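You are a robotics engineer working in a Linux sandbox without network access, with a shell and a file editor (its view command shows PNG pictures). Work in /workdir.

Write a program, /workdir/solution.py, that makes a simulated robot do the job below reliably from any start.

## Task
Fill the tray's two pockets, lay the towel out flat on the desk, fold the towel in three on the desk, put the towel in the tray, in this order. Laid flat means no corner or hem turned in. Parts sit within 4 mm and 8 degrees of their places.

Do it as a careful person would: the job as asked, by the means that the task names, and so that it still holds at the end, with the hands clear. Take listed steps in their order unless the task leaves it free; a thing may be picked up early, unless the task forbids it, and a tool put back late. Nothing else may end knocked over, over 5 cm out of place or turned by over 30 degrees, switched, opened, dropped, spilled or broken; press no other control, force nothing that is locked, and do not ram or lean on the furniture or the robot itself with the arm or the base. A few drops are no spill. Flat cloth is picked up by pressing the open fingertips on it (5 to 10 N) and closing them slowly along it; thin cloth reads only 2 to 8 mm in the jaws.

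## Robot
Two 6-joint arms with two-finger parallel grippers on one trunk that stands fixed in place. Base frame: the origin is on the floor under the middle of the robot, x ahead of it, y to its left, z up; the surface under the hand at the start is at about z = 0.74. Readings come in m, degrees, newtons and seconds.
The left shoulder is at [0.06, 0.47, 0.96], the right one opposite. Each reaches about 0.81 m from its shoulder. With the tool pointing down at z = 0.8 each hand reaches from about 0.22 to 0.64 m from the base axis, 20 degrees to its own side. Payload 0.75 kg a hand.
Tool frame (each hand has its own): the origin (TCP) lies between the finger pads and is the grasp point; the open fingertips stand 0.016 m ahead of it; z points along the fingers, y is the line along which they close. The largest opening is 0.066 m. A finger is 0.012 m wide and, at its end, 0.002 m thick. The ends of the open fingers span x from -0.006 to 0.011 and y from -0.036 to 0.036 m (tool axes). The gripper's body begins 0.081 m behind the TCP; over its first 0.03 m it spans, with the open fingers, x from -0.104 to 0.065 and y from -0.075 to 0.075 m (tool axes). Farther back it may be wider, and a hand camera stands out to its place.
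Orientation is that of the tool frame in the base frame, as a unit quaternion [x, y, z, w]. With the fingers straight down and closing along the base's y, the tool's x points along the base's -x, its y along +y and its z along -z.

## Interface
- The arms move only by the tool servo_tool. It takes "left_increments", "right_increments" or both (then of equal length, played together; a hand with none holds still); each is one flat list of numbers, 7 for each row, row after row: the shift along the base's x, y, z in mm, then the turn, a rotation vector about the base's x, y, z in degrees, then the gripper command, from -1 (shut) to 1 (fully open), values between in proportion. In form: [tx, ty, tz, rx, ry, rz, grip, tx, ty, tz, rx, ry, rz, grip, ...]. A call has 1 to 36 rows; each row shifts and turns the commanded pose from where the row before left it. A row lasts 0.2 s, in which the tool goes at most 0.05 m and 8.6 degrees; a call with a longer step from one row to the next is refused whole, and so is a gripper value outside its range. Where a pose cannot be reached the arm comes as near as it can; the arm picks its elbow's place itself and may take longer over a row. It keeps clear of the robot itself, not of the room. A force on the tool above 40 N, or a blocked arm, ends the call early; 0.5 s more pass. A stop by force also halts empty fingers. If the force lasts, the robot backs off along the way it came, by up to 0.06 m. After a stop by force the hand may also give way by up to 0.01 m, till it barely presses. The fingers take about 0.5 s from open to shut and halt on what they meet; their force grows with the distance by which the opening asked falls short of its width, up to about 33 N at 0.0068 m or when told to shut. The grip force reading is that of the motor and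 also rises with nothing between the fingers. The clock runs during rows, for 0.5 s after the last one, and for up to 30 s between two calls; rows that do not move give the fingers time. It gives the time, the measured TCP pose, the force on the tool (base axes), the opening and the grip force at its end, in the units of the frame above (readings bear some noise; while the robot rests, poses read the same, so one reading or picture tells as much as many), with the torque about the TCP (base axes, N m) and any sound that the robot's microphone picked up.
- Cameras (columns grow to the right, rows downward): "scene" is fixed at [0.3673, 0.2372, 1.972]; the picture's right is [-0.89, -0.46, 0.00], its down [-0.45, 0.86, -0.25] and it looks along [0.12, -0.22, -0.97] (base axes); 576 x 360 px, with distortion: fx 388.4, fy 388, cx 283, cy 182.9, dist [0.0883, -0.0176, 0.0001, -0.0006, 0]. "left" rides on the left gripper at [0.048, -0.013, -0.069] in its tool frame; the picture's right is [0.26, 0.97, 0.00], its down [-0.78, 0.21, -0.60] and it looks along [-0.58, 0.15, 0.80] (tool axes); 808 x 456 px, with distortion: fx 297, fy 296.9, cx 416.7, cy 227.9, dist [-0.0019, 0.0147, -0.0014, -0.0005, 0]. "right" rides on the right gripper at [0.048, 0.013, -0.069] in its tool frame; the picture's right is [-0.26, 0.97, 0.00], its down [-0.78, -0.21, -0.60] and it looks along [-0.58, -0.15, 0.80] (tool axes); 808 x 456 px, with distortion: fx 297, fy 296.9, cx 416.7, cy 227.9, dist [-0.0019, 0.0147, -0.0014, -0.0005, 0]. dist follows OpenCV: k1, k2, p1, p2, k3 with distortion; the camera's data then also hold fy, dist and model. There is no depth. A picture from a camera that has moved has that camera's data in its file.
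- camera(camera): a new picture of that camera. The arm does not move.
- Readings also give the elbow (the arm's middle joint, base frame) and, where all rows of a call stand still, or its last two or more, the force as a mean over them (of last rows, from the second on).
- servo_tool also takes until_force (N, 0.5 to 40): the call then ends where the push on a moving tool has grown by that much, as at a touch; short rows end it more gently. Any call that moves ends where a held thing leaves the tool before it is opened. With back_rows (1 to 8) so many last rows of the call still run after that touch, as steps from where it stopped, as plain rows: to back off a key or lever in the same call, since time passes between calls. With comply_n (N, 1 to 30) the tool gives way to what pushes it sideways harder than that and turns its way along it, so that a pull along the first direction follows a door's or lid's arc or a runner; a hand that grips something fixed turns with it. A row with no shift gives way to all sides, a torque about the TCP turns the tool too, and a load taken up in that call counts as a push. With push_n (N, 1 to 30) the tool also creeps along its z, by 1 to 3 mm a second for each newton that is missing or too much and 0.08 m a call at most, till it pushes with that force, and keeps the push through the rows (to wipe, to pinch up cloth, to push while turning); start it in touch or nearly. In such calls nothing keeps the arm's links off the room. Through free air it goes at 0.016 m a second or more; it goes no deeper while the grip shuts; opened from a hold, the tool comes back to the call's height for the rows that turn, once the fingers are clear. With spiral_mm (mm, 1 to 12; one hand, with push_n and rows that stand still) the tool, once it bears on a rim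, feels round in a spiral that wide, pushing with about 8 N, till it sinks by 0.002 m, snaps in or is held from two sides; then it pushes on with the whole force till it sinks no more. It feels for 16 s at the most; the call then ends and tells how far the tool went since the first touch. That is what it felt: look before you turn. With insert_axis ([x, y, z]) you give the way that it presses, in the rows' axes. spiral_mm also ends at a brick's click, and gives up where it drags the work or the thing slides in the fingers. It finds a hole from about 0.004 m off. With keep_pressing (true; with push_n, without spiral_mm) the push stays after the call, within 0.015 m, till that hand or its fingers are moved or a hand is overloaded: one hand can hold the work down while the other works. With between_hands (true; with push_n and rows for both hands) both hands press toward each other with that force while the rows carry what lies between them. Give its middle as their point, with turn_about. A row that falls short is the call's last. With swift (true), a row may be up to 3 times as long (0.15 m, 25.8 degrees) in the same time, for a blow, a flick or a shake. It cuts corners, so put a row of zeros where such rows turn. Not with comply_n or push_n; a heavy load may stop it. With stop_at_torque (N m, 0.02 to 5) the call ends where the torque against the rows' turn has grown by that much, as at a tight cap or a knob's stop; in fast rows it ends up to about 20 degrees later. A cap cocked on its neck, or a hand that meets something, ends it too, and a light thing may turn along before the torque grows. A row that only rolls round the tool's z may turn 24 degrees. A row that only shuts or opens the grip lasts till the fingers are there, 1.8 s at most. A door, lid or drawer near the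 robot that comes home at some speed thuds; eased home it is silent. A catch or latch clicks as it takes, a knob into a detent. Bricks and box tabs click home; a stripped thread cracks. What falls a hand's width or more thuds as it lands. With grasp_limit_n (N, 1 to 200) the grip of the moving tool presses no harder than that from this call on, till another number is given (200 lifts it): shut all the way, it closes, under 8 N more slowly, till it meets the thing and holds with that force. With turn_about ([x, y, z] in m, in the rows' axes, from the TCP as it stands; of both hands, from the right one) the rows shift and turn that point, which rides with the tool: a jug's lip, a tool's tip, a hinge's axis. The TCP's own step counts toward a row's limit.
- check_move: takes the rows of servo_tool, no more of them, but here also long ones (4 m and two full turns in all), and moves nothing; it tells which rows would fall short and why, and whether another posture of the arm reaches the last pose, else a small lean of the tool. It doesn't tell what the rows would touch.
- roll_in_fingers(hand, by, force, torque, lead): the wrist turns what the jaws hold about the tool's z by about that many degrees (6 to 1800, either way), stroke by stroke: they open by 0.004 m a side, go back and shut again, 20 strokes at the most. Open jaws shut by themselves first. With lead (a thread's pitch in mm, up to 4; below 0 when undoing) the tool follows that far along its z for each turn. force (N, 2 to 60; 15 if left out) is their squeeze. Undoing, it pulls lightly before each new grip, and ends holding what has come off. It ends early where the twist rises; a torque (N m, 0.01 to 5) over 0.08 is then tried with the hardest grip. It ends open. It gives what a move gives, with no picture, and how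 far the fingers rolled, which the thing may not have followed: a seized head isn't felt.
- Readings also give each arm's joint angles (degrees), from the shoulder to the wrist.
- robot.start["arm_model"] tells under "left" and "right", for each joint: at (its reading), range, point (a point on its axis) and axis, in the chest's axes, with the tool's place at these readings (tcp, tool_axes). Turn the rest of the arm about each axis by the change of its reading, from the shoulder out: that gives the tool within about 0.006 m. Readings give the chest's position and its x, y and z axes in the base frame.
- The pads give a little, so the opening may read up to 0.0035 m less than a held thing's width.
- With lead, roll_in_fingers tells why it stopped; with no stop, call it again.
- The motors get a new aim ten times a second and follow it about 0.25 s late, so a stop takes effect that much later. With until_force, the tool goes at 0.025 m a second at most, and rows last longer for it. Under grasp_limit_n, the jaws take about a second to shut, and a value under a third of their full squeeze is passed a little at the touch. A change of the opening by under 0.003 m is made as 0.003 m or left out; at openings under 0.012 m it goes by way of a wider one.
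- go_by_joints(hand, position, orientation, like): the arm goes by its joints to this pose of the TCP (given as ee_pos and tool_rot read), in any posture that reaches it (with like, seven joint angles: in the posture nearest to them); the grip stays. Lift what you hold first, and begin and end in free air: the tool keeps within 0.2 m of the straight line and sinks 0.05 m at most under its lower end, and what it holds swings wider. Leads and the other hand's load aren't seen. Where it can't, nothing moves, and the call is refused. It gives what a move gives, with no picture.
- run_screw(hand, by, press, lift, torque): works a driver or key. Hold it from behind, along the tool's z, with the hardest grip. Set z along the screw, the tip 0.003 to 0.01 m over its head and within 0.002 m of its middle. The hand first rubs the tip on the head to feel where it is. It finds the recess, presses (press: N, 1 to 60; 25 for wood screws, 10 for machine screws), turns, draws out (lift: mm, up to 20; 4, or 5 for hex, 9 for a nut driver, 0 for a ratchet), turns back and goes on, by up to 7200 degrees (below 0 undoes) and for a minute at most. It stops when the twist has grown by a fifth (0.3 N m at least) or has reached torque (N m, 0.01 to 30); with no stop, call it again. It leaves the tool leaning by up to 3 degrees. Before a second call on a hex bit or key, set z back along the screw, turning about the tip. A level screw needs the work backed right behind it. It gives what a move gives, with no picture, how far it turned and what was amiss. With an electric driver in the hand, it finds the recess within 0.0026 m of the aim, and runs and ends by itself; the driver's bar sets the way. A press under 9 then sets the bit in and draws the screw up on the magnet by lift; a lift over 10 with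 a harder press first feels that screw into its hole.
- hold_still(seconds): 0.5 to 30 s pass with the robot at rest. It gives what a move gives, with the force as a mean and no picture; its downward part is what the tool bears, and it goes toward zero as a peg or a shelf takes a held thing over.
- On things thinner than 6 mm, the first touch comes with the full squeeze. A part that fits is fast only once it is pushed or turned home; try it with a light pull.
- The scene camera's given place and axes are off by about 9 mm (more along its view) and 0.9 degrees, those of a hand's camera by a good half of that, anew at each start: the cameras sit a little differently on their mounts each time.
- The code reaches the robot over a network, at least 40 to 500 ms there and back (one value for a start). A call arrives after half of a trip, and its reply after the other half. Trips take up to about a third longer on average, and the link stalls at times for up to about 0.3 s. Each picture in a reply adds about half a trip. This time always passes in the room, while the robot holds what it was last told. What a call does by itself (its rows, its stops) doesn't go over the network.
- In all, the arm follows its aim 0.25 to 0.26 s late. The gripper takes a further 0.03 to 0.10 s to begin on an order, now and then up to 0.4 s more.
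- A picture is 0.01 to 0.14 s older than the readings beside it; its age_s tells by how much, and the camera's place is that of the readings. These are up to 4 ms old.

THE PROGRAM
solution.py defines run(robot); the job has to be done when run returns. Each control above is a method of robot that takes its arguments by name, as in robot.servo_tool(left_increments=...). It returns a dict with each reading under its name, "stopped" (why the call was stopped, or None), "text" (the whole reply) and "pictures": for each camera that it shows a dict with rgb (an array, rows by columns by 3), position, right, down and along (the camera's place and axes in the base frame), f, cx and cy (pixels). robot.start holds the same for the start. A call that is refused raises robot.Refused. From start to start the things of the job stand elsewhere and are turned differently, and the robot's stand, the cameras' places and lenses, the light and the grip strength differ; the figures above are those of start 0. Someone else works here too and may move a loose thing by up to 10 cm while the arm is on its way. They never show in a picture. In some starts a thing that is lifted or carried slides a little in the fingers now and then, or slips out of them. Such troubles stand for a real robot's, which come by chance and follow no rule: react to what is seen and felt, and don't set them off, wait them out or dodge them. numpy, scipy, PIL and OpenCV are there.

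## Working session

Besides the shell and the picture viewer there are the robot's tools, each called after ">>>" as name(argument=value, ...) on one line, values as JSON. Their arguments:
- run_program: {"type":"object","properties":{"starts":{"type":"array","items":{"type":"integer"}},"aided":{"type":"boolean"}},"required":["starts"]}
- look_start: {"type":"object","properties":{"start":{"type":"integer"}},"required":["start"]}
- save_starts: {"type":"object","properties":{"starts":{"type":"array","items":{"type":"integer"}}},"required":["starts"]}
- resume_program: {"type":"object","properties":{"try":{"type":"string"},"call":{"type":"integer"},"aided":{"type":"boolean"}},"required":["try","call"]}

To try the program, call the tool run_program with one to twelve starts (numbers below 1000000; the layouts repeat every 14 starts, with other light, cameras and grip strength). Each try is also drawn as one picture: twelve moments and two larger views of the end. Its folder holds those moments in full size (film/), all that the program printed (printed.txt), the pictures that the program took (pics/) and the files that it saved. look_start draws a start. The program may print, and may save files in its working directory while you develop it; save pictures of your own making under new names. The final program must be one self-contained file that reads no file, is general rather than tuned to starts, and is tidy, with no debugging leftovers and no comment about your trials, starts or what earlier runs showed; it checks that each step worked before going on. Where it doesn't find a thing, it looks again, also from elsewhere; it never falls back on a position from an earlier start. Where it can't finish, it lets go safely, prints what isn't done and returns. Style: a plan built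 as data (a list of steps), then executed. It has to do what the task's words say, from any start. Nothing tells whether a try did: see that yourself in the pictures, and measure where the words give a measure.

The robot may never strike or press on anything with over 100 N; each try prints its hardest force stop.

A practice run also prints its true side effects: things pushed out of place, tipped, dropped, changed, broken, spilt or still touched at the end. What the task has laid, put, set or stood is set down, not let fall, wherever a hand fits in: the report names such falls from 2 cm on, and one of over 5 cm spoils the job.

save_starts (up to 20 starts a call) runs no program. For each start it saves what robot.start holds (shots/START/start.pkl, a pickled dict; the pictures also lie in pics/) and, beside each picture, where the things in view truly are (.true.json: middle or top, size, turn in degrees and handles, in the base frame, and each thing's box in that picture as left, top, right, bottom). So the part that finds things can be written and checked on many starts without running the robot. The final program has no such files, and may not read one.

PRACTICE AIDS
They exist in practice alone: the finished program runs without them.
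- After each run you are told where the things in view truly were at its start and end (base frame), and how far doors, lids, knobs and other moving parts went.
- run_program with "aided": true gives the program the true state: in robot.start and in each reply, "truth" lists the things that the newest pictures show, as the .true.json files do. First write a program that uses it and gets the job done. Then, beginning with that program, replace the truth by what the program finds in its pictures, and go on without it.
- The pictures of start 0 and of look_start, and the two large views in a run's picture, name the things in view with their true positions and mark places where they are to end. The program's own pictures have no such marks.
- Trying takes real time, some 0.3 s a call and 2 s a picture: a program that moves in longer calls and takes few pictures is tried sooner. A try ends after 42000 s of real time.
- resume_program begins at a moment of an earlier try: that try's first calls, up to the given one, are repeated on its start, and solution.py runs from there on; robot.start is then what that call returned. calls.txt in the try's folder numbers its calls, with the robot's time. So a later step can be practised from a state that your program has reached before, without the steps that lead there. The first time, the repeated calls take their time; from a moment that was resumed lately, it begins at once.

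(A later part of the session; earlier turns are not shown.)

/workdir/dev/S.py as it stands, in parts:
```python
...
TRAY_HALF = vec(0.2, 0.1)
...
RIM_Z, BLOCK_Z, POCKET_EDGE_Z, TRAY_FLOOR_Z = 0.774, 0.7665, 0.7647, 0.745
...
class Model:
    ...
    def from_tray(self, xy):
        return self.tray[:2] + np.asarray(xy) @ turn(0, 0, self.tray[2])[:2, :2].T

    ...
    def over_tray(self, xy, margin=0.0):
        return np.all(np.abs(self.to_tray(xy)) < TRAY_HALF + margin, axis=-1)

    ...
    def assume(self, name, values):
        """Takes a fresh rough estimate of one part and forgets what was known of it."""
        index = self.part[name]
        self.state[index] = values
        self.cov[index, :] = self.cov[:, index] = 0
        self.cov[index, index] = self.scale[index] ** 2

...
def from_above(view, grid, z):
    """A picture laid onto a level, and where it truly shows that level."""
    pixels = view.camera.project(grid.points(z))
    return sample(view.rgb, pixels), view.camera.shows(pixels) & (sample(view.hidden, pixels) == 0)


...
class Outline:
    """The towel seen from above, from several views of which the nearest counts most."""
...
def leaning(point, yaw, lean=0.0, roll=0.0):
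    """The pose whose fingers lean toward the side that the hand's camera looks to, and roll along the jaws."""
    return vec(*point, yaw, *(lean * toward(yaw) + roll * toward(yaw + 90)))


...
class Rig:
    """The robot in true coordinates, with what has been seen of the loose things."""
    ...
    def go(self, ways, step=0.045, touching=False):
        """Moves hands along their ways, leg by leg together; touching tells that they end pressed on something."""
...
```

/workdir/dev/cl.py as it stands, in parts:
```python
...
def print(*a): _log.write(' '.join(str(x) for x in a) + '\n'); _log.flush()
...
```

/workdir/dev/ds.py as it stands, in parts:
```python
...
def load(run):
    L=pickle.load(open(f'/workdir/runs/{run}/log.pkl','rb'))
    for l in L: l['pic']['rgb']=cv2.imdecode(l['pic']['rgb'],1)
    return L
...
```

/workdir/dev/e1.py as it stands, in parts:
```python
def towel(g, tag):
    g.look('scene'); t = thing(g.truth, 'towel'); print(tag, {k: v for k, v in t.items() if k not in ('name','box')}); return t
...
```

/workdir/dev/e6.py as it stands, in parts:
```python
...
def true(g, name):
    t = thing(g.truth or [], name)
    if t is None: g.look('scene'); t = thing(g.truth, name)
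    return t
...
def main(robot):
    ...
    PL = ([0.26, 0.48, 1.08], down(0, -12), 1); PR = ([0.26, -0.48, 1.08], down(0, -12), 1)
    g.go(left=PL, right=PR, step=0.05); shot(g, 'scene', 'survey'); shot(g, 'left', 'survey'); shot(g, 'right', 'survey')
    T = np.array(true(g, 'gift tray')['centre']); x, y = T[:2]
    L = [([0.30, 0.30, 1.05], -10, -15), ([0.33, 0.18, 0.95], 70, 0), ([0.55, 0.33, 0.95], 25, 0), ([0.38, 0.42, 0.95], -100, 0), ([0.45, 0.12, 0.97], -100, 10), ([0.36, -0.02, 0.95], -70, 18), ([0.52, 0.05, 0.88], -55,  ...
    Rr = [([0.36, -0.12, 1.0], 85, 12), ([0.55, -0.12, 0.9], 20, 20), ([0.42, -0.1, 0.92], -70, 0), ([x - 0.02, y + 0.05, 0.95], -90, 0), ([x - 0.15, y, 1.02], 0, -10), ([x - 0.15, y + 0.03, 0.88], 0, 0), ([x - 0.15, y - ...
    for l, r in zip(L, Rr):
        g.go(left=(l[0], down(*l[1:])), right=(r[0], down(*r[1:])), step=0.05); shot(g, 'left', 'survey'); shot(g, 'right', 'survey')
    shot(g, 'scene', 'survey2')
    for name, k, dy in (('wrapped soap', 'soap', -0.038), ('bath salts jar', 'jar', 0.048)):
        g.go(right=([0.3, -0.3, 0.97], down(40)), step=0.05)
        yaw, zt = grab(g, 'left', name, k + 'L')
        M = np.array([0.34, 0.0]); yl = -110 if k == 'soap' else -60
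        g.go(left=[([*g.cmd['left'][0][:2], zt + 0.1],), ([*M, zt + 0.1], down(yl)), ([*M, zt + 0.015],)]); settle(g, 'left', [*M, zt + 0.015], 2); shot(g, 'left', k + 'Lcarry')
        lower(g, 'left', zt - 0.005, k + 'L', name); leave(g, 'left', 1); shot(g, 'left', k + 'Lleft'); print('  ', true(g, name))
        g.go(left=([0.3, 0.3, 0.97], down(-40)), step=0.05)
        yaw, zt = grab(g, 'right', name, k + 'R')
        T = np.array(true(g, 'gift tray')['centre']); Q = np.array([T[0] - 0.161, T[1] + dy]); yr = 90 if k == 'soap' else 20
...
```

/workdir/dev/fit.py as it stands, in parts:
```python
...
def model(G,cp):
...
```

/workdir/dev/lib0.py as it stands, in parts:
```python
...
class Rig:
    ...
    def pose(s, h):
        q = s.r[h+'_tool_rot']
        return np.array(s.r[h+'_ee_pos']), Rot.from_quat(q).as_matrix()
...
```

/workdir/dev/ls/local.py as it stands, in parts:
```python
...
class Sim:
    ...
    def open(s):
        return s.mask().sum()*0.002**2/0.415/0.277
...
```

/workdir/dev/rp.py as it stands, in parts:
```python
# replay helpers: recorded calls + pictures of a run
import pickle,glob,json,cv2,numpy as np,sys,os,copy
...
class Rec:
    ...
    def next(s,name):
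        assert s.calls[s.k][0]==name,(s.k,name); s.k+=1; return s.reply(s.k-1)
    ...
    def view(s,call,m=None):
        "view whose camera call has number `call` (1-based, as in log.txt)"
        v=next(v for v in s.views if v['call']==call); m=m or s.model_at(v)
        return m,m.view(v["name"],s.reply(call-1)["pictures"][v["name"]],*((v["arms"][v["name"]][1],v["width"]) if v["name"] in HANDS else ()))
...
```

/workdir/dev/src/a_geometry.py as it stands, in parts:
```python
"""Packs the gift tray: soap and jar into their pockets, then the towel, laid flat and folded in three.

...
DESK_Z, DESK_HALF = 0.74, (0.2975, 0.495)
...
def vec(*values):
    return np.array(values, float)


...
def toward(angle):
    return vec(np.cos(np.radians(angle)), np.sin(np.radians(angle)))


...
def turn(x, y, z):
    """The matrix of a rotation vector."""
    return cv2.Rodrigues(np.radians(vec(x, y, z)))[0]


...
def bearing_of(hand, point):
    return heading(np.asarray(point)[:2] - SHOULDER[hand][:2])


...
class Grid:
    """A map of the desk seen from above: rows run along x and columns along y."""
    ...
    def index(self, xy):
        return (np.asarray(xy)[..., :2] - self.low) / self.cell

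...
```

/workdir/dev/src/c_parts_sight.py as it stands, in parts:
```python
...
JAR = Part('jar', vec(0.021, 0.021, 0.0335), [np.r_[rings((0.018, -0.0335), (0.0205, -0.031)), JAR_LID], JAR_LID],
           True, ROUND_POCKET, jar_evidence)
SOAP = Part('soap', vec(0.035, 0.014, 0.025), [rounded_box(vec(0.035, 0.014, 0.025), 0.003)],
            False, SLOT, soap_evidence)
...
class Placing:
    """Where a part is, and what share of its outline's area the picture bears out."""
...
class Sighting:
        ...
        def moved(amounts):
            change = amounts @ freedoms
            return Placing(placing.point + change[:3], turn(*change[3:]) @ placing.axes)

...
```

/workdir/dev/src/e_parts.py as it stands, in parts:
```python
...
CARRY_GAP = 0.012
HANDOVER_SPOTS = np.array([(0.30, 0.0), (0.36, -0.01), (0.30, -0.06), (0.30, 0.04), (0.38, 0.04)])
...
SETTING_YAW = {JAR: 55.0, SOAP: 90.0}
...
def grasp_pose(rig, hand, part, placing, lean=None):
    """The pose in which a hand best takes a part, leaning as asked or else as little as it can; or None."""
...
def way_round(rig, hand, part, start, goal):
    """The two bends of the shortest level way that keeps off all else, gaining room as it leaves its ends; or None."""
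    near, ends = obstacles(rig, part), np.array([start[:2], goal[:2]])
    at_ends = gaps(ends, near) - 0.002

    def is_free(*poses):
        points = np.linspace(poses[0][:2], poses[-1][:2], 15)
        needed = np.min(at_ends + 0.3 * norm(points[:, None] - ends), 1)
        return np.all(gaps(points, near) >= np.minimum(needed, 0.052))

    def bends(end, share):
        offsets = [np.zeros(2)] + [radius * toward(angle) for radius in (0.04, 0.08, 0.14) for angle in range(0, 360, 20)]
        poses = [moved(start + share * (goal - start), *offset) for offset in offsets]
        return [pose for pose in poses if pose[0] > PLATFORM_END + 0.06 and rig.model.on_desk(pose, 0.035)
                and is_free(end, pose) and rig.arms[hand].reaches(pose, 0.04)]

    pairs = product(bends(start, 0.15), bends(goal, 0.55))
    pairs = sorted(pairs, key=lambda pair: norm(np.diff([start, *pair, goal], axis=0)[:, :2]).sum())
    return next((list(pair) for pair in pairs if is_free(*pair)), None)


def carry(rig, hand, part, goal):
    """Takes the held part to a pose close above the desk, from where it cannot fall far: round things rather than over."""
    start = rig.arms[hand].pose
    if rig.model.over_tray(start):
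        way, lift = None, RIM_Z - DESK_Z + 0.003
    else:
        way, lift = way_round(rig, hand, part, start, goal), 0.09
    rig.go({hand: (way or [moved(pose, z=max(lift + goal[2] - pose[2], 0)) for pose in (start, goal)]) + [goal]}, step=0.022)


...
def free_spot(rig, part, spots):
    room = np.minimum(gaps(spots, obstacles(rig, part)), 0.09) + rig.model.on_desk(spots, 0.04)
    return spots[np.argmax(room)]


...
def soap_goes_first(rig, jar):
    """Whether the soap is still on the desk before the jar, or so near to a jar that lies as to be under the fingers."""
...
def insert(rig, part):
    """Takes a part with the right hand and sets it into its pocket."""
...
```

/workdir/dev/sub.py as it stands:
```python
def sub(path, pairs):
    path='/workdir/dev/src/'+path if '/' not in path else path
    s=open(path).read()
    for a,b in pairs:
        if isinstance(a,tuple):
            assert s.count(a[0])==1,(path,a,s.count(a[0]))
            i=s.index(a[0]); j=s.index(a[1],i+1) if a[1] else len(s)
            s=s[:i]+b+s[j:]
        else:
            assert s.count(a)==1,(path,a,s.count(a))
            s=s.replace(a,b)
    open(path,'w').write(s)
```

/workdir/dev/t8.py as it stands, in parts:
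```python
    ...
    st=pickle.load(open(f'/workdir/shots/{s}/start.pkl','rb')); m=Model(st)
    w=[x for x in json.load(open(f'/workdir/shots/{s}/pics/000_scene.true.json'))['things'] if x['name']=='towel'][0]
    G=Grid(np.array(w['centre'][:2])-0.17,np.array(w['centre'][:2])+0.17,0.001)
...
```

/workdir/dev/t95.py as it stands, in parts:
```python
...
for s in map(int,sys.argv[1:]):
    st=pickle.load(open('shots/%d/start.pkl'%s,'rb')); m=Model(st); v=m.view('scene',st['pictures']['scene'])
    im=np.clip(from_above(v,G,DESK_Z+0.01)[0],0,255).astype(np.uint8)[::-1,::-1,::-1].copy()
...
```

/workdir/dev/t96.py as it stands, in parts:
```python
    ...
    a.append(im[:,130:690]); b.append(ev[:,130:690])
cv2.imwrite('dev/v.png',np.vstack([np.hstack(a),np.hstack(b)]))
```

```bash
cd /workdir && python3 - <<'EOF'
import sys; sys.path.insert(0,'dev')
from sub import sub
sub('e_parts.py',[('''    if rig.model.over_tray(start):
        way, lift = None, RIM_Z - DESK_Z + 0.003
    else:
        way, lift = way_round(rig, hand, part, start, goal), 0.09
    rig.go({hand: (way or [moved(pose, z=max(lift + goal[2] - pose[2], 0)) for pose in (start, goal)]) + [goal]}, step=0.022)
''','''    over = [moved(pose, z=max(0.09 + goal[2] - pose[2], 0)) for pose in (start, goal)]
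    bends = None if rig.model.over_tray(start) else way_round(rig, hand, part, start, goal)
    rig.go({hand: [*(bends or over), goal]}, step=0.022)
'''),("return next((list(pair) for pair in pairs if is_free(*pair)), None)","return next((pair for pair in pairs if is_free(*pair)), None)")])
EOF
cat > dev/t98.py <<'EOF'
import sys,time; sys.path.insert(0,'dev')
from rp import *
tiles=[]
G=Grid((0.14,-0.3),(0.58,0.54),0.002)
class Rb: pass
for s in map(int,sys.argv[1:]):
    st=pickle.load(open('shots/%d/start.pkl'%s,'rb')); rb=Rb(); rb.start=st; rig=Rig(rb); m=rig.model
    T={t['name']:t for t in json.load(open(f'shots/{s}/pics/000_scene.true.json'))['things']}
    d=T['desk']['top']; m.assume('desk',(d[0],d[1],*DESK_HALF)); m.assume('tray',(*T['gift tray']['centre'][:2],0))
    v=m.view('scene',st['pictures']['scene']); rig.towel=Outline(m,[v])
    rig.parts={JAR:Placing(vec(*T['bath salts jar']['centre']),np.eye(3)),SOAP:Placing(vec(*T['wrapped soap']['centre']),turn(0,0,T['wrapped soap']['yaw']))}
    im=np.clip(from_above(v,G,DESK_Z+0.02)[0],0,255).astype(np.uint8)[...,::-1].copy()
    def px(p): return np.round(G.index(np.array(p)[...,:2])[...,::-1]).astype(np.int32)
    for p in rig.towel.rim[::5]: cv2.circle(im,tuple(map(int,px(p))),1,(255,255,255),-1)
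    order=[SOAP,JAR] if soap_goes_first(rig,rig.parts[JAR]) else [JAR,SOAP]; txt=[]
    for part in order:
        start=moved(grasp_pose(rig,'left',part,rig.parts[part]),z=CARRY_GAP); del rig.parts[part]
        spot=free_spot(rig,part,HANDOVER_SPOTS); yaw=bearing_of('right',spot)-180 if not part.is_round else bearing_of('left',spot)
        goal=leaning((*spot,start[2]),yaw,start[4:]@toward(start[3])); t0=time.time(); w=way_round(rig,'left',part,start,goal)
        txt.append('%s %s %.2fs'%(part.name,'OVER' if w is None else 'low',time.time()-t0))
        cv2.polylines(im,[px([start,*(w or []),goal])],False,(0,0,255) if part is JAR else (255,0,0),1,cv2.LINE_AA)
        s2=leaning((*spot,start[2]),bearing_of('right',spot)); e=m.from_tray(part.pocket+vec(0.058*toward(SETTING_YAW[part]-90)[0],TRAY_HALF[1]+0.056-part.pocket[1]))
        g2=leaning((*e,start[2]),SETTING_YAW[part]); w=way_round(rig,'right',part,s2,g2); txt.append('R '+('OVER' if w is None else 'low'))
        cv2.polylines(im,[px([s2,*(w or []),g2])],False,(0,0,255) if part is JAR else (255,0,0),1,cv2.LINE_AA)
    print(s,txt); im=im[::-1,::-1].copy(); cv2.putText(im,str(s),(250,20),0,0.6,(255,255,255),2); tiles.append(im)
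tiles+=[np.zeros_like(tiles[0])]*(-len(tiles)%4)
cv2.imwrite('dev/v.png',np.vstack([np.hstack(tiles[i:i+4]) for i in range(0,len(tiles),4)]))
EOF
python3 dev/t98.py 0 1 2 3 4 5 6 7 8 9 10 11 12 13
```

```text
0 ['jar low 0.03s', 'R low', 'soap low 0.04s', 'R low']
1 ['jar low 0.04s', 'R low', 'soap low 0.04s', 'R low']
2 ['jar low 0.05s', 'R low', 'soap low 0.04s', 'R low']
3 ['soap low 0.04s', 'R low', 'jar low 0.04s', 'R low']
4 ['jar low 0.05s', 'R low', 'soap low 0.04s', 'R low']
5 ['jar low 0.05s', 'R low', 'soap low 0.04s', 'R low']
6 ['jar low 0.04s', 'R low', 'soap low 0.04s', 'R low']
7 ['jar low 0.03s', 'R low', 'soap low 0.03s', 'R low']
8 ['jar low 0.04s', 'R low', 'soap low 0.03s', 'R low']
9 ['jar low 0.04s', 'R low', 'soap low 0.04s', 'R low']
10 ['jar low 0.05s', 'R low', 'soap low 0.04s', 'R low']
11 ['jar low 0.05s', 'R low', 'soap low 0.04s', 'R low']
12 ['soap low 0.04s', 'R low', 'jar low 0.06s', 'R low']
13 ['jar low 0.05s', 'R low', 'soap low 0.04s', 'R low']
```

View /workdir/dev/v.png

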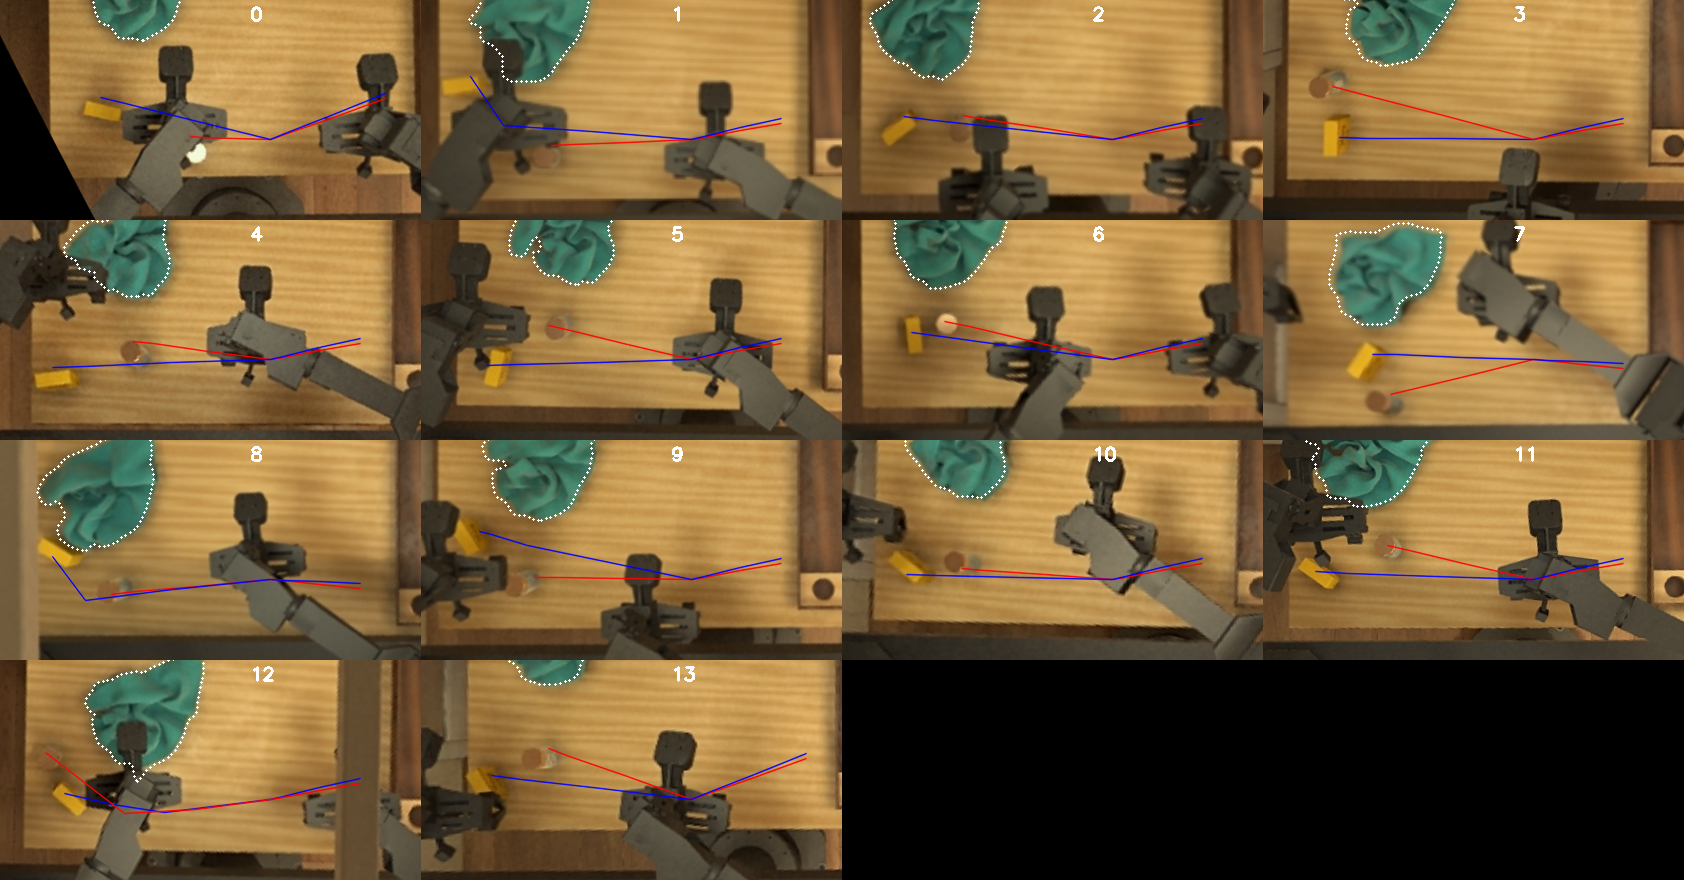

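```bash
cd /workdir && ls dev/src && wc -l dev/src/*.py && cat dev/mk.py && cat dev/x7.py && ls runs | tail -15
```

```text
a_geometry.py
b_model.py
c_parts_sight.py
c_towel_sight.py
d_rig.py
e_parts.py
g_towel.py
z_plan.py
   193 dev/src/a_geometry.py
   352 dev/src/b_model.py
   249 dev/src/c_parts_sight.py
   118 dev/src/c_towel_sight.py
   271 dev/src/d_rig.py
   386 dev/src/e_parts.py
   547 dev/src/g_towel.py
    72 dev/src/z_plan.py
  2188 total
import glob,sys
def source():
    return ''.join(open(f).read() for f in sorted(glob.glob('/workdir/dev/src/[a-z]_*.py')))
def build():
    open('/workdir/dev/S.py','w').write(source())
if __name__=='__main__':
    build()
    if len(sys.argv)>1:
        extra=''.join(open('/workdir/dev/'+f).read() for f in sys.argv[1:] if f!='final')
        open('/workdir/solution.py','w').write(source()+extra)
        compile(source()+extra,'solution.py','exec')

trace('rake', enter=True); trace('hand_over', enter=True)
del PLAN[5:]
D.limit = 800
_play = Rig.play
def play(rig, paths, touching):
    if not hasattr(D, 'slips'):
        rng = np.random.default_rng(int(1e7 * abs(rig.robot.start['left_ee_pos'][0] + rig.robot.start['right_ee_pos'][1])))
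        D.slips = [rng.integers(3, 55), rng.integers(50, 110)]; print('SLIPS', D.slips)
    for hand, path in paths.items():
        arm = rig.arms[hand]
        if D.slips and arm.jaw == 0 and arm.width > 0.02 and not touching and 'free_hands' not in D.stack and 'pick' not in D.stack:
            last = arm.pose
            for k, point in enumerate(path):
                D.slips[0] -= norm(point[:3] - last[:3]) > 0.004; last = point
                if D.slips[0] <= 0:
                    D.slips.pop(0); path = [p.copy() for p in path[:k + 3]]
                    for p in path[k:]: p[6] = min(arm.width + 0.008, OPEN)
                    print('FORCED SLIP', hand, D.stack, path[k][:3])
                    _play(rig, {hand: path}, False)
                    arm.jaw = arm.width; arm.resume()
                    raise Halt('the held thing left the tool (forced)')
    _play(rig, paths, touching)
Rig.play = play
027_start140
028_start144
029_start140
030_start141
030_start144
030_start152
030_start153
030_start154
030_start155
030_start156
030_start157
030_start158
030_start159
030_start160
030_start161
```

```bash
cd /workdir && cat dev/src/e_parts.py
```

```text
# ---------------------------------------------------------------- the parts

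GRIP_MIDDLE = vec(0.0035, 0, 0)
OPEN_TIPS = np.array([(x, y, 0.016) for x in (0.0, 0.01) for y in (-0.035, 0.035)])
CARRY_GAP = 0.012
HANDOVER_SPOTS = np.array([(0.30, 0.0), (0.36, -0.01), (0.30, -0.06), (0.30, 0.04), (0.38, 0.04)])
TIPPING_SPOTS = np.array([(0.40, -0.09), (0.36, -0.06), (0.44, -0.11)])
TIP_FROM, TIP_TO = 42.0, -48.0
SETTING_YAW = {JAR: 55.0, SOAP: 90.0}


def lookouts(model):
    """Pairs of poses from which the hands' cameras see the whole desk and the tray between them."""
    x, y, _ = model.tray
    return [(leaning((0.30, 0.30, 1.05), -10, -15), leaning((0.28, -0.12, 1.0), 30, -5)),
            (leaning((0.38, 0.42, 0.95), -100), leaning((x - 0.1, y - 0.03, 0.93), 90)),
            (leaning((0.42, 0.15, 0.97), -100), leaning((x - 0.02, y + 0.07, 0.95), -80)),
            (leaning((0.33, 0.18, 0.95), 60), leaning((x - 0.18, y, 0.95), 0))]


def sight(rig, part, view):
    """Where a view shows a part, be it on the desk, in its pocket or elsewhere in the tray; or None."""
    sighting = Sighting(part, view, rig.model)
    placing = sighting.resting()
    if placing is None or rig.model.over_tray(placing.point, 0.03):
        placing = sighting.in_tray() if view.name in HANDS and rig.model.over_tray(view.camera.place, 0.07) else None
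    if placing is not None:
        rig.parts[part] = placing
    return placing


def notice_others(rig, part, view):
    """Notes where the other part stands on the desk, so that the hands keep off it."""
    for other in {JAR, SOAP} - {part}:
        if other not in rig.parts or not rig.model.over_tray(rig.parts[other].point):
            placing = Sighting(other, view, rig.model).resting()
            if placing is not None and not rig.model.over_tray(placing.point, 0.03):
                rig.parts[other] = placing


def find(rig, part):
    """Looks for a part from one pair of lookouts after another, beginning elsewhere each time."""
    rig.parts.pop(part, None)
    rig.searches[part] += 1
    for poses in np.roll(lookouts(rig.model), 1 - rig.searches[part], axis=0):
        rig.travel(dict(zip(HANDS, poses)), OPEN)
        views = [rig.look(name) for name in (*HANDS, 'scene')]
        rig.towel = Outline(rig.model, views)
        if any(sight(rig, part, view) for view in views[:2]):
            notice_others(rig, part, views[0])
            return
    rig.park()
    if not sight(rig, part, rig.look('scene')):
        raise Trouble(f'the {part.name} is not to be seen')


def obstacles(rig, part):
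    """Points of everything else that stands on the desk."""
    rim = rig.model.from_tray(TRAY_HALF * np.mgrid[-1:1:21j, -1:1:11j].reshape(2, -1).T)
    others = [placing.corners(other)[::3, :2] for other, placing in rig.parts.items() if other is not part]
    return np.concatenate([rim, rig.towel.rim[::5], *others])


def gaps(points, others):
    return norm(np.asarray(points)[..., None, :2] - others).min(-1)


def lengthwise(part, placing):
    """The heading of the longest of a part's level axes; from a jar that lies, it points from the lid to the foot."""
    level = np.argsort(np.abs(placing.axes[2]))[:2]
    return heading(-placing.axes[:, level[np.argmax(part.half[level])]])


def grasp_pose(rig, hand, part, placing, lean=None):
    """The pose in which a hand best takes a part, leaning as asked or else as little as it can; or None."""
    bearing, heights = bearing_of(hand, placing.point), placing.corners(part)[:, 2]
    depth = (0.016 if part.is_round else 0.008) if placing.stands else 0.026
    point = vec(*placing.point[:2], heights.max() - depth)
    if placing.stands:
        point[:2] += (point[2] - placing.point[2]) * placing.axes[:2, 2] / placing.axes[2, 2]
    if rig.model.over_tray(point):
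        bearing = rig.model.tray[2] + 80
    if part.is_round and placing.tilt < 8:
        yaws = bearing + np.arange(-75, 76, 15)
    else:
        yaws = lengthwise(part, placing) + vec(0, 180)
    near, choices = obstacles(rig, part), []
    for yaw in bearing + wrap(yaws - bearing):
        fingers = point[:2] + np.outer((-0.04, 0.04), across(toward(yaw)))
        cost = abs(yaw - bearing) + 5000 * max(0.02 - gaps(fingers, near).min(), 0)
        choices += [(cost + 30 * abs(angle) + 200 * abs(roll), yaw, angle, roll) for roll in (0, -8, 8, -16, 16)
                    for angle in (range(-20, 36, 5) if lean is None else (lean,))]
    for _, yaw, angle, roll in sorted(choices):
        pose = leaning(point, yaw, angle, roll)
        pose[:3] -= axes_of(pose) @ GRIP_MIDDLE
        pose[2] = max(pose[2], heights.min() + 0.005 - min(OPEN_TIPS @ axes_of(pose)[2]))
        if all(rig.arms[hand].reaches(moved(pose, z=z), opening(part, placing)) for z in (0, 0.06)):
            return pose
    return None


def opening(part, placing):
    return 0.05 if part is SOAP and abs(placing.axes[2, 1]) < 0.7 else OPEN


def lean_of(pose):
    return np.inf if pose is None else norm(pose[4:])


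def hover(rig, hand, part, lean):
    """Brings the open hand over a part, following it if it has been moved; returns the pose to take it in."""
    arm, stood = rig.arms[hand], rig.parts[part].stands
    for within in (0.008, 0.008, 0.012, 0.016, 0.02):
        placing = rig.parts[part]
        if placing.stands != stood:
            raise Trouble(f'the {part.name} is not the way up that it seemed')
        pose = grasp_pose(rig, hand, part, placing, lean)
        if pose is None:
            del rig.parts[part]
            raise Trouble(f'the {part.name} is out of the {hand} hand\'s reach')
        above = moved(pose, z=placing.corners(part)[:, 2].max() + 0.036 - pose[2])
        if norm(arm.pose[:3] - above[:3]) < within and norm(arm.pose[3:] - above[3:]) < 20:
            return pose, above
        rig.travel({hand: above}, OPEN)
        for aside in (0, 0.05, -0.05):
            if aside:
                back = vec(*(aside * across(toward(pose[3])) - 0.03 * toward(pose[3])), 0.08)
                rig.go({hand: arm.reaching(leaning(above[:3] + back, pose[3]))})
            view = rig.look(hand)
            if sight(rig, part, view):
                notice_others(rig, part, view)
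                break
        else:
            del rig.parts[part]
            raise Trouble(f'the {part.name} is no longer where it was')
    raise Trouble(f'the {part.name} does not stay in one place')


def in_tool(arm, placing):
    point, axes = arm.tool
    return Placing(axes.T @ (placing.point - point), axes.T @ placing.axes)


def in_room(tool, grip):
    return Placing(tool[0] + tool[1] @ grip.point, tool[1] @ grip.axes)


def pick(rig, hand, part, lean=None):
    """Takes a part and lifts it a little; returns how it sits in the tool's frame."""
    arm = rig.arms[hand]
    pose, above = hover(rig, hand, part, lean)
    rig.go({hand: [Leg(above, opening(part, rig.parts[part])), Leg(pose, rows=3)]}, step=0.015)
    if arm.force[2] < 12:
        rig.settle(hand, pose, 0.0015)
    grip = in_tool(arm, rig.parts.pop(part))
    thickness = 2 * part.half[np.argmax(np.abs(grip.axes[1]))]
    if norm(arm.tool[0] - pose[:3]) > 0.005:
        rig.go({hand: above}, step=0.015)
        raise Trouble(f'the fingers do not get down beside the {part.name}')
    rig.go({hand: [Leg(jaw=thickness + 0.004), Leg(jaw=thickness - 0.004), Leg(jaw=0.0), Leg()]}, touching=True)
    if abs(arm.width - thickness + 0.001) > 0.005:
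        raise Trouble(f'the fingers did not close on the {part.name}')
    rig.go({hand: Leg(moved(pose, z=CARRY_GAP), rows=3)})
    grip.point[1] = 0
    if not part.is_round:
        across_jaws = grip.axes[:, np.argmax(np.abs(grip.axes[1]))]
        grip.axes = turning(across_jaws * np.sign(across_jaws[1]), vec(0, 1, 0)) @ grip.axes
    return grip


def turning(direction, goal):
    """The least rotation that takes one direction to another."""
    axis = np.cross(direction, goal)
    return turn(*(unit(axis) * np.degrees(np.arctan2(norm(axis), direction @ goal))))


def way_round(rig, hand, part, start, goal):
    """The two bends of the shortest level way that keeps off all else, gaining room as it leaves its ends; or None."""
    near, ends = obstacles(rig, part), np.array([start[:2], goal[:2]])
    at_ends = gaps(ends, near) - 0.002

    def is_free(*poses):
        points = np.linspace(poses[0][:2], poses[-1][:2], 15)
        needed = np.min(at_ends + 0.3 * norm(points[:, None] - ends), 1)
        return np.all(gaps(points, near) >= np.minimum(needed, 0.052))

    def bends(end, share):
        offsets = [np.zeros(2)] + [radius * toward(angle) for radius in (0.04, 0.08, 0.14) for angle in range(0, 360, 20)]
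        poses = [moved(start + share * (goal - start), *offset) for offset in offsets]
        return [pose for pose in poses if pose[0] > PLATFORM_END + 0.06 and rig.model.on_desk(pose, 0.035)
                and is_free(end, pose) and rig.arms[hand].reaches(pose, 0.04)]

    pairs = product(bends(start, 0.15), bends(goal, 0.55))
    pairs = sorted(pairs, key=lambda pair: norm(np.diff([start, *pair, goal], axis=0)[:, :2]).sum())
    return next((pair for pair in pairs if is_free(*pair)), None)


def carry(rig, hand, part, goal):
    """Takes the held part to a pose close above the desk, from where it cannot fall far: round things rather than over."""
    start = rig.arms[hand].pose
    over = [moved(pose, z=max(0.09 + goal[2] - pose[2], 0)) for pose in (start, goal)]
    bends = None if rig.model.over_tray(start) else way_round(rig, hand, part, start, goal)
    rig.go({hand: [*(bends or over), goal]}, step=0.022)


def let_go(rig, hand, gap):
    arm = rig.arms[hand]
    rig.go({hand: [Leg(jaw=arm.width + 0.001), Leg(jaw=min(arm.width + gap, OPEN))]}, touching=True)
    rig.go({hand: [Leg(moved(arm.pose, z=0.035), rows=4), moved(arm.pose, z=0.07)]}, step=0.02)


def set_down(rig, hand, part, grip, spot, yaw, lean):
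    """Carries the held part to a spot of the desk and sets it down there."""
    pose = leaning((0, 0, 0), yaw, lean)
    own = in_room((pose[:3], axes_of(pose)), grip)
    pose[:3] = vec(*(spot - own.point[:2]), DESK_Z - own.corners(part)[:, 2].min())
    carry(rig, hand, part, moved(pose, z=CARRY_GAP))
    rig.go({hand: Leg(moved(pose, z=-0.002), rows=4)}, touching=True)
    rig.parts[part] = in_room(rig.arms[hand].tool, grip)
    let_go(rig, hand, OPEN)


def free_spot(rig, part, spots):
    room = np.minimum(gaps(spots, obstacles(rig, part)), 0.09) + rig.model.on_desk(spots, 0.04)
    return spots[np.argmax(room)]


def rake(rig, part, direction, tilt):
    """Wipes a part away from what it lies against with the shut fingers, which rise to its top as it rolls."""
    placing = rig.parts.pop(part)
    hand = 'left' if placing.point[1] > 0 else 'right'
    arm, (x, y) = rig.arms[hand], placing.point[:2] - 0.012 * direction
    top = arm.reaching(vec(max(x, PLATFORM_END + 0.022), y, placing.corners(part)[:, 2].max(), FACING[hand], tilt, 0))
    top[:3] -= axes_of(top) @ FINGERTIP
    rig.park([OTHER[hand]])
    rig.travel({hand: moved(top, z=0.04)}, 0.0)
    rig.go({hand: Leg(moved(top, z=0.005), rows=4)})
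    unloaded = arm.force[2]
    for depth in np.arange(-0.003, 0.014, 0.0015):
        rig.bear({hand: Leg(moved(top, z=-depth), rows=2)})
        if arm.force[2] > unloaded + 5:
            break
    rig.bear({hand: moved(top, *(0.04 * direction), -min(depth, 0.0025))}, 0.005)
    rig.go({hand: moved(arm.pose, z=0.06)})


def hand_over(rig, hand, part):
    """Moves a part to the middle of the desk."""
    rig.park([OTHER[hand]])
    grip = pick(rig, hand, part)
    spot, pose = free_spot(rig, part, HANDOVER_SPOTS), rig.arms[hand].pose
    yaw = bearing_of('right', spot) - 180 * (hand == 'left') if not part.is_round else bearing_of(hand, spot)
    set_down(rig, hand, part, grip, spot, yaw, pose[4:] @ toward(pose[3]))


def soap_goes_first(rig, jar):
    """Whether the soap is still on the desk before the jar, or so near to a jar that lies as to be under the fingers."""
    soap = rig.parts.get(SOAP)
    if soap is None or rig.model.over_tray(soap.point):
        return False
    soap_way, jar_way = gaps([soap.point, jar.point], HANDOVER_SPOTS[:1])
    return soap_way < jar_way and jar.point[1] > 0 or not jar.stands and norm(soap.point - jar.point) < 0.11


def way_off_wall(model, part, placing):
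    """For a part that lies in the bay with no room for a finger beside it, the direction toward the middle; else None."""
    side, point = across(toward(lengthwise(part, placing))), placing.point[:2]
    if model.over_bay(point) and not model.over_bay(point + np.outer((-1, 1), OPEN / 2 * side), -0.012).all():
        return side * np.sign(side @ (model.tray[:2] - point))
    return None


def bring(rig, part):
    """Has a part stand upright where the right hand can take it straight from above."""
    for _ in range(9):
        if part not in rig.parts:
            find(rig, part)
        placing = rig.parts[part]
        leans = {hand: lean_of(grasp_pose(rig, hand, part, placing)) for hand in HANDS}
        hand = 'right' if leans['right'] <= leans['left'] else 'left'
        if hand == 'right' and leans[hand] == 0 and placing.stands:
            return
        is_awkward, off_wall = leans[hand] > (90 if placing.stands else 15), way_off_wall(rig.model, part, placing)
        if part is JAR and soap_goes_first(rig, placing):
            bring(rig, SOAP)
            insert(rig, SOAP)
            del rig.parts[JAR]
        elif off_wall is not None:
            rake(rig, part, off_wall, 0)
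        elif is_awkward and placing.point[0] < PLATFORM_END + 0.09 and not rig.model.over_tray(placing.point):
            rake(rig, part, vec(1, 0), -26)
        elif hand == 'right' and leans[hand] == 0:
            stand_up(rig, part)
        else:
            hand_over(rig, hand, part)
    raise Trouble(f'the {part.name} does not come to stand within the right hand\'s reach')


def stand_up(rig, part):
    """Turns a part that lies by a quarter about the jaws, having first laid it where there is room for that."""
    rig.park(['left'])
    spot = free_spot(rig, part, TIPPING_SPOTS)
    yaw = bearing_of('right', spot) - 80
    placing = rig.parts[part]
    askew = wrap(lengthwise(part, placing) - yaw, 360 if part.is_round else 180)
    if norm(placing.point[:2] - spot) > 0.05 or abs(askew) > 20:
        grip = pick(rig, 'right', part)
        own = lengthwise(part, in_room((np.zeros(3), STRAIGHT_DOWN), grip)) * part.is_round
        set_down(rig, 'right', part, grip, spot, yaw + 180 * (abs(own) > 90), 0)
    else:
        grip = pick(rig, 'right', part, TIP_FROM)
        pose = moved(rig.arms['right'].pose, z=0.025)
        rig.go({'right': [pose, leaning(pose[:3], pose[3], TIP_TO)]}, step=0.02)
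        set_down(rig, 'right', part, grip, spot, pose[3], TIP_TO)


def over_pocket(rig, part, grip, foot_z, aside=(0.0, 0.0)):
    """The pose that holds the part upright and in line with its pocket, its foot at a given height."""
    yaw = rig.model.tray[2] + SETTING_YAW[part]
    axes = axes_of(leaning((0, 0, 0), yaw))
    up = axes @ grip.axes[:, 2]
    axes = turning(up * np.sign(up[2]), vec(0, 0, 1)) @ axes
    if not part.is_round:
        axes = turn(0, 0, wrap(yaw - heading(axes @ grip.axes[:, 0]), 180)) @ axes
    middle = vec(*rig.model.from_tray(part.pocket + aside), foot_z + part.half[2])
    return pose_of('right', middle - axes @ grip.point, axes)


def regard_grip(rig, part, grip):
    """Looks at the held part; returns how it now sits in the hand, and the view."""
    arm, view = rig.arms['right'], rig.look('right')
    placing = Sighting(part, view, rig.model).held(in_room(view.tool, grip))
    return (in_tool(arm, placing) if placing.support > 0.25 else grip), view


def refit_tray(rig, view, *placings):
    """Lets a view tell anew where the tray is, as it slides at a touch."""
    index = rig.model.part['tray']
    rig.model.cov[index, index] += vec(0.002, 0.002, 0.5) ** 2
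    return rig.model.fit_room(view, covered(rig, view, *placings))


def is_seated(rig, part, placing):
    if placing is None or placing.support < 0.45:
        return False
    miss = vec(*(rig.model.to_tray(placing.point) - part.pocket), placing.point[2] - TRAY_FLOOR_Z - part.half[2])
    return norm(miss[:2]) < 0.003 and miss[2] < 0.004 and placing.tilt < 6


def insert(rig, part):
    """Takes a part with the right hand and sets it into its pocket."""
    arm, model = rig.arms['right'], rig.model
    if is_seated(rig, part, rig.parts[part]):
        return
    rig.park(['left'])
    grip = pick(rig, 'right', part)
    clear_z, beside = RIM_Z + 0.018, 0.058 * toward(SETTING_YAW[part] - 90)
    if model.over_tray(arm.pose):
        rig.go({'right': moved(arm.pose, z=max(clear_z - in_room(arm.tool, grip).corners(part)[:, 2].min(), 0))}, step=0.008)
        grip, _ = regard_grip(rig, part, grip)
    else:
        entry = vec(beside[0], TRAY_HALF[1] + 0.056 - part.pocket[1])
        carry(rig, 'right', part, over_pocket(rig, part, grip, DESK_Z + CARRY_GAP, entry))
        grip, _ = regard_grip(rig, part, grip)
        rig.go({'right': over_pocket(rig, part, grip, clear_z, entry)}, step=0.015)
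    rig.go({'right': over_pocket(rig, part, grip, clear_z, beside)}, step=0.02)
    grip, view = regard_grip(rig, part, grip)
    if not refit_tray(rig, view, (part, in_room(view.tool, grip))):
        set_down(rig, 'right', part, grip, free_spot(rig, part, HANDOVER_SPOTS[2:]), 70, 0)
        survey(rig)
        raise Trouble('the tray is not where it was')
    rig.go({'right': over_pocket(rig, part, grip, clear_z - 0.008)}, step=0.015)
    for nudge in ((0, 0), (0, 0), (0, 0.002), (0, -0.002), (0.002, 0), (-0.002, 0)):
        rig.go({'right': over_pocket(rig, part, grip, BLOCK_Z + 0.005)}, step=0.006)
        grip, _ = regard_grip(rig, part, grip)
        rig.settle('right', over_pocket(rig, part, grip, BLOCK_Z + 0.003, nudge))
        entered = over_pocket(rig, part, grip, POCKET_EDGE_Z - 0.007, nudge)
        rig.bear({'right': entered}, 0.003)
        if arm.tool[0][2] - entered[2] < 0.0035:
            break
    rig.bear({'right': moved(arm.pose, z=TRAY_FLOOR_Z - POCKET_EDGE_Z + 0.005)}, 0.004)
    let_go(rig, 'right', 0.011)
    if not is_seated(rig, part, sight(rig, part, rig.look('right'))):
        raise Trouble(f'the {part.name} does not sit in its pocket')
```

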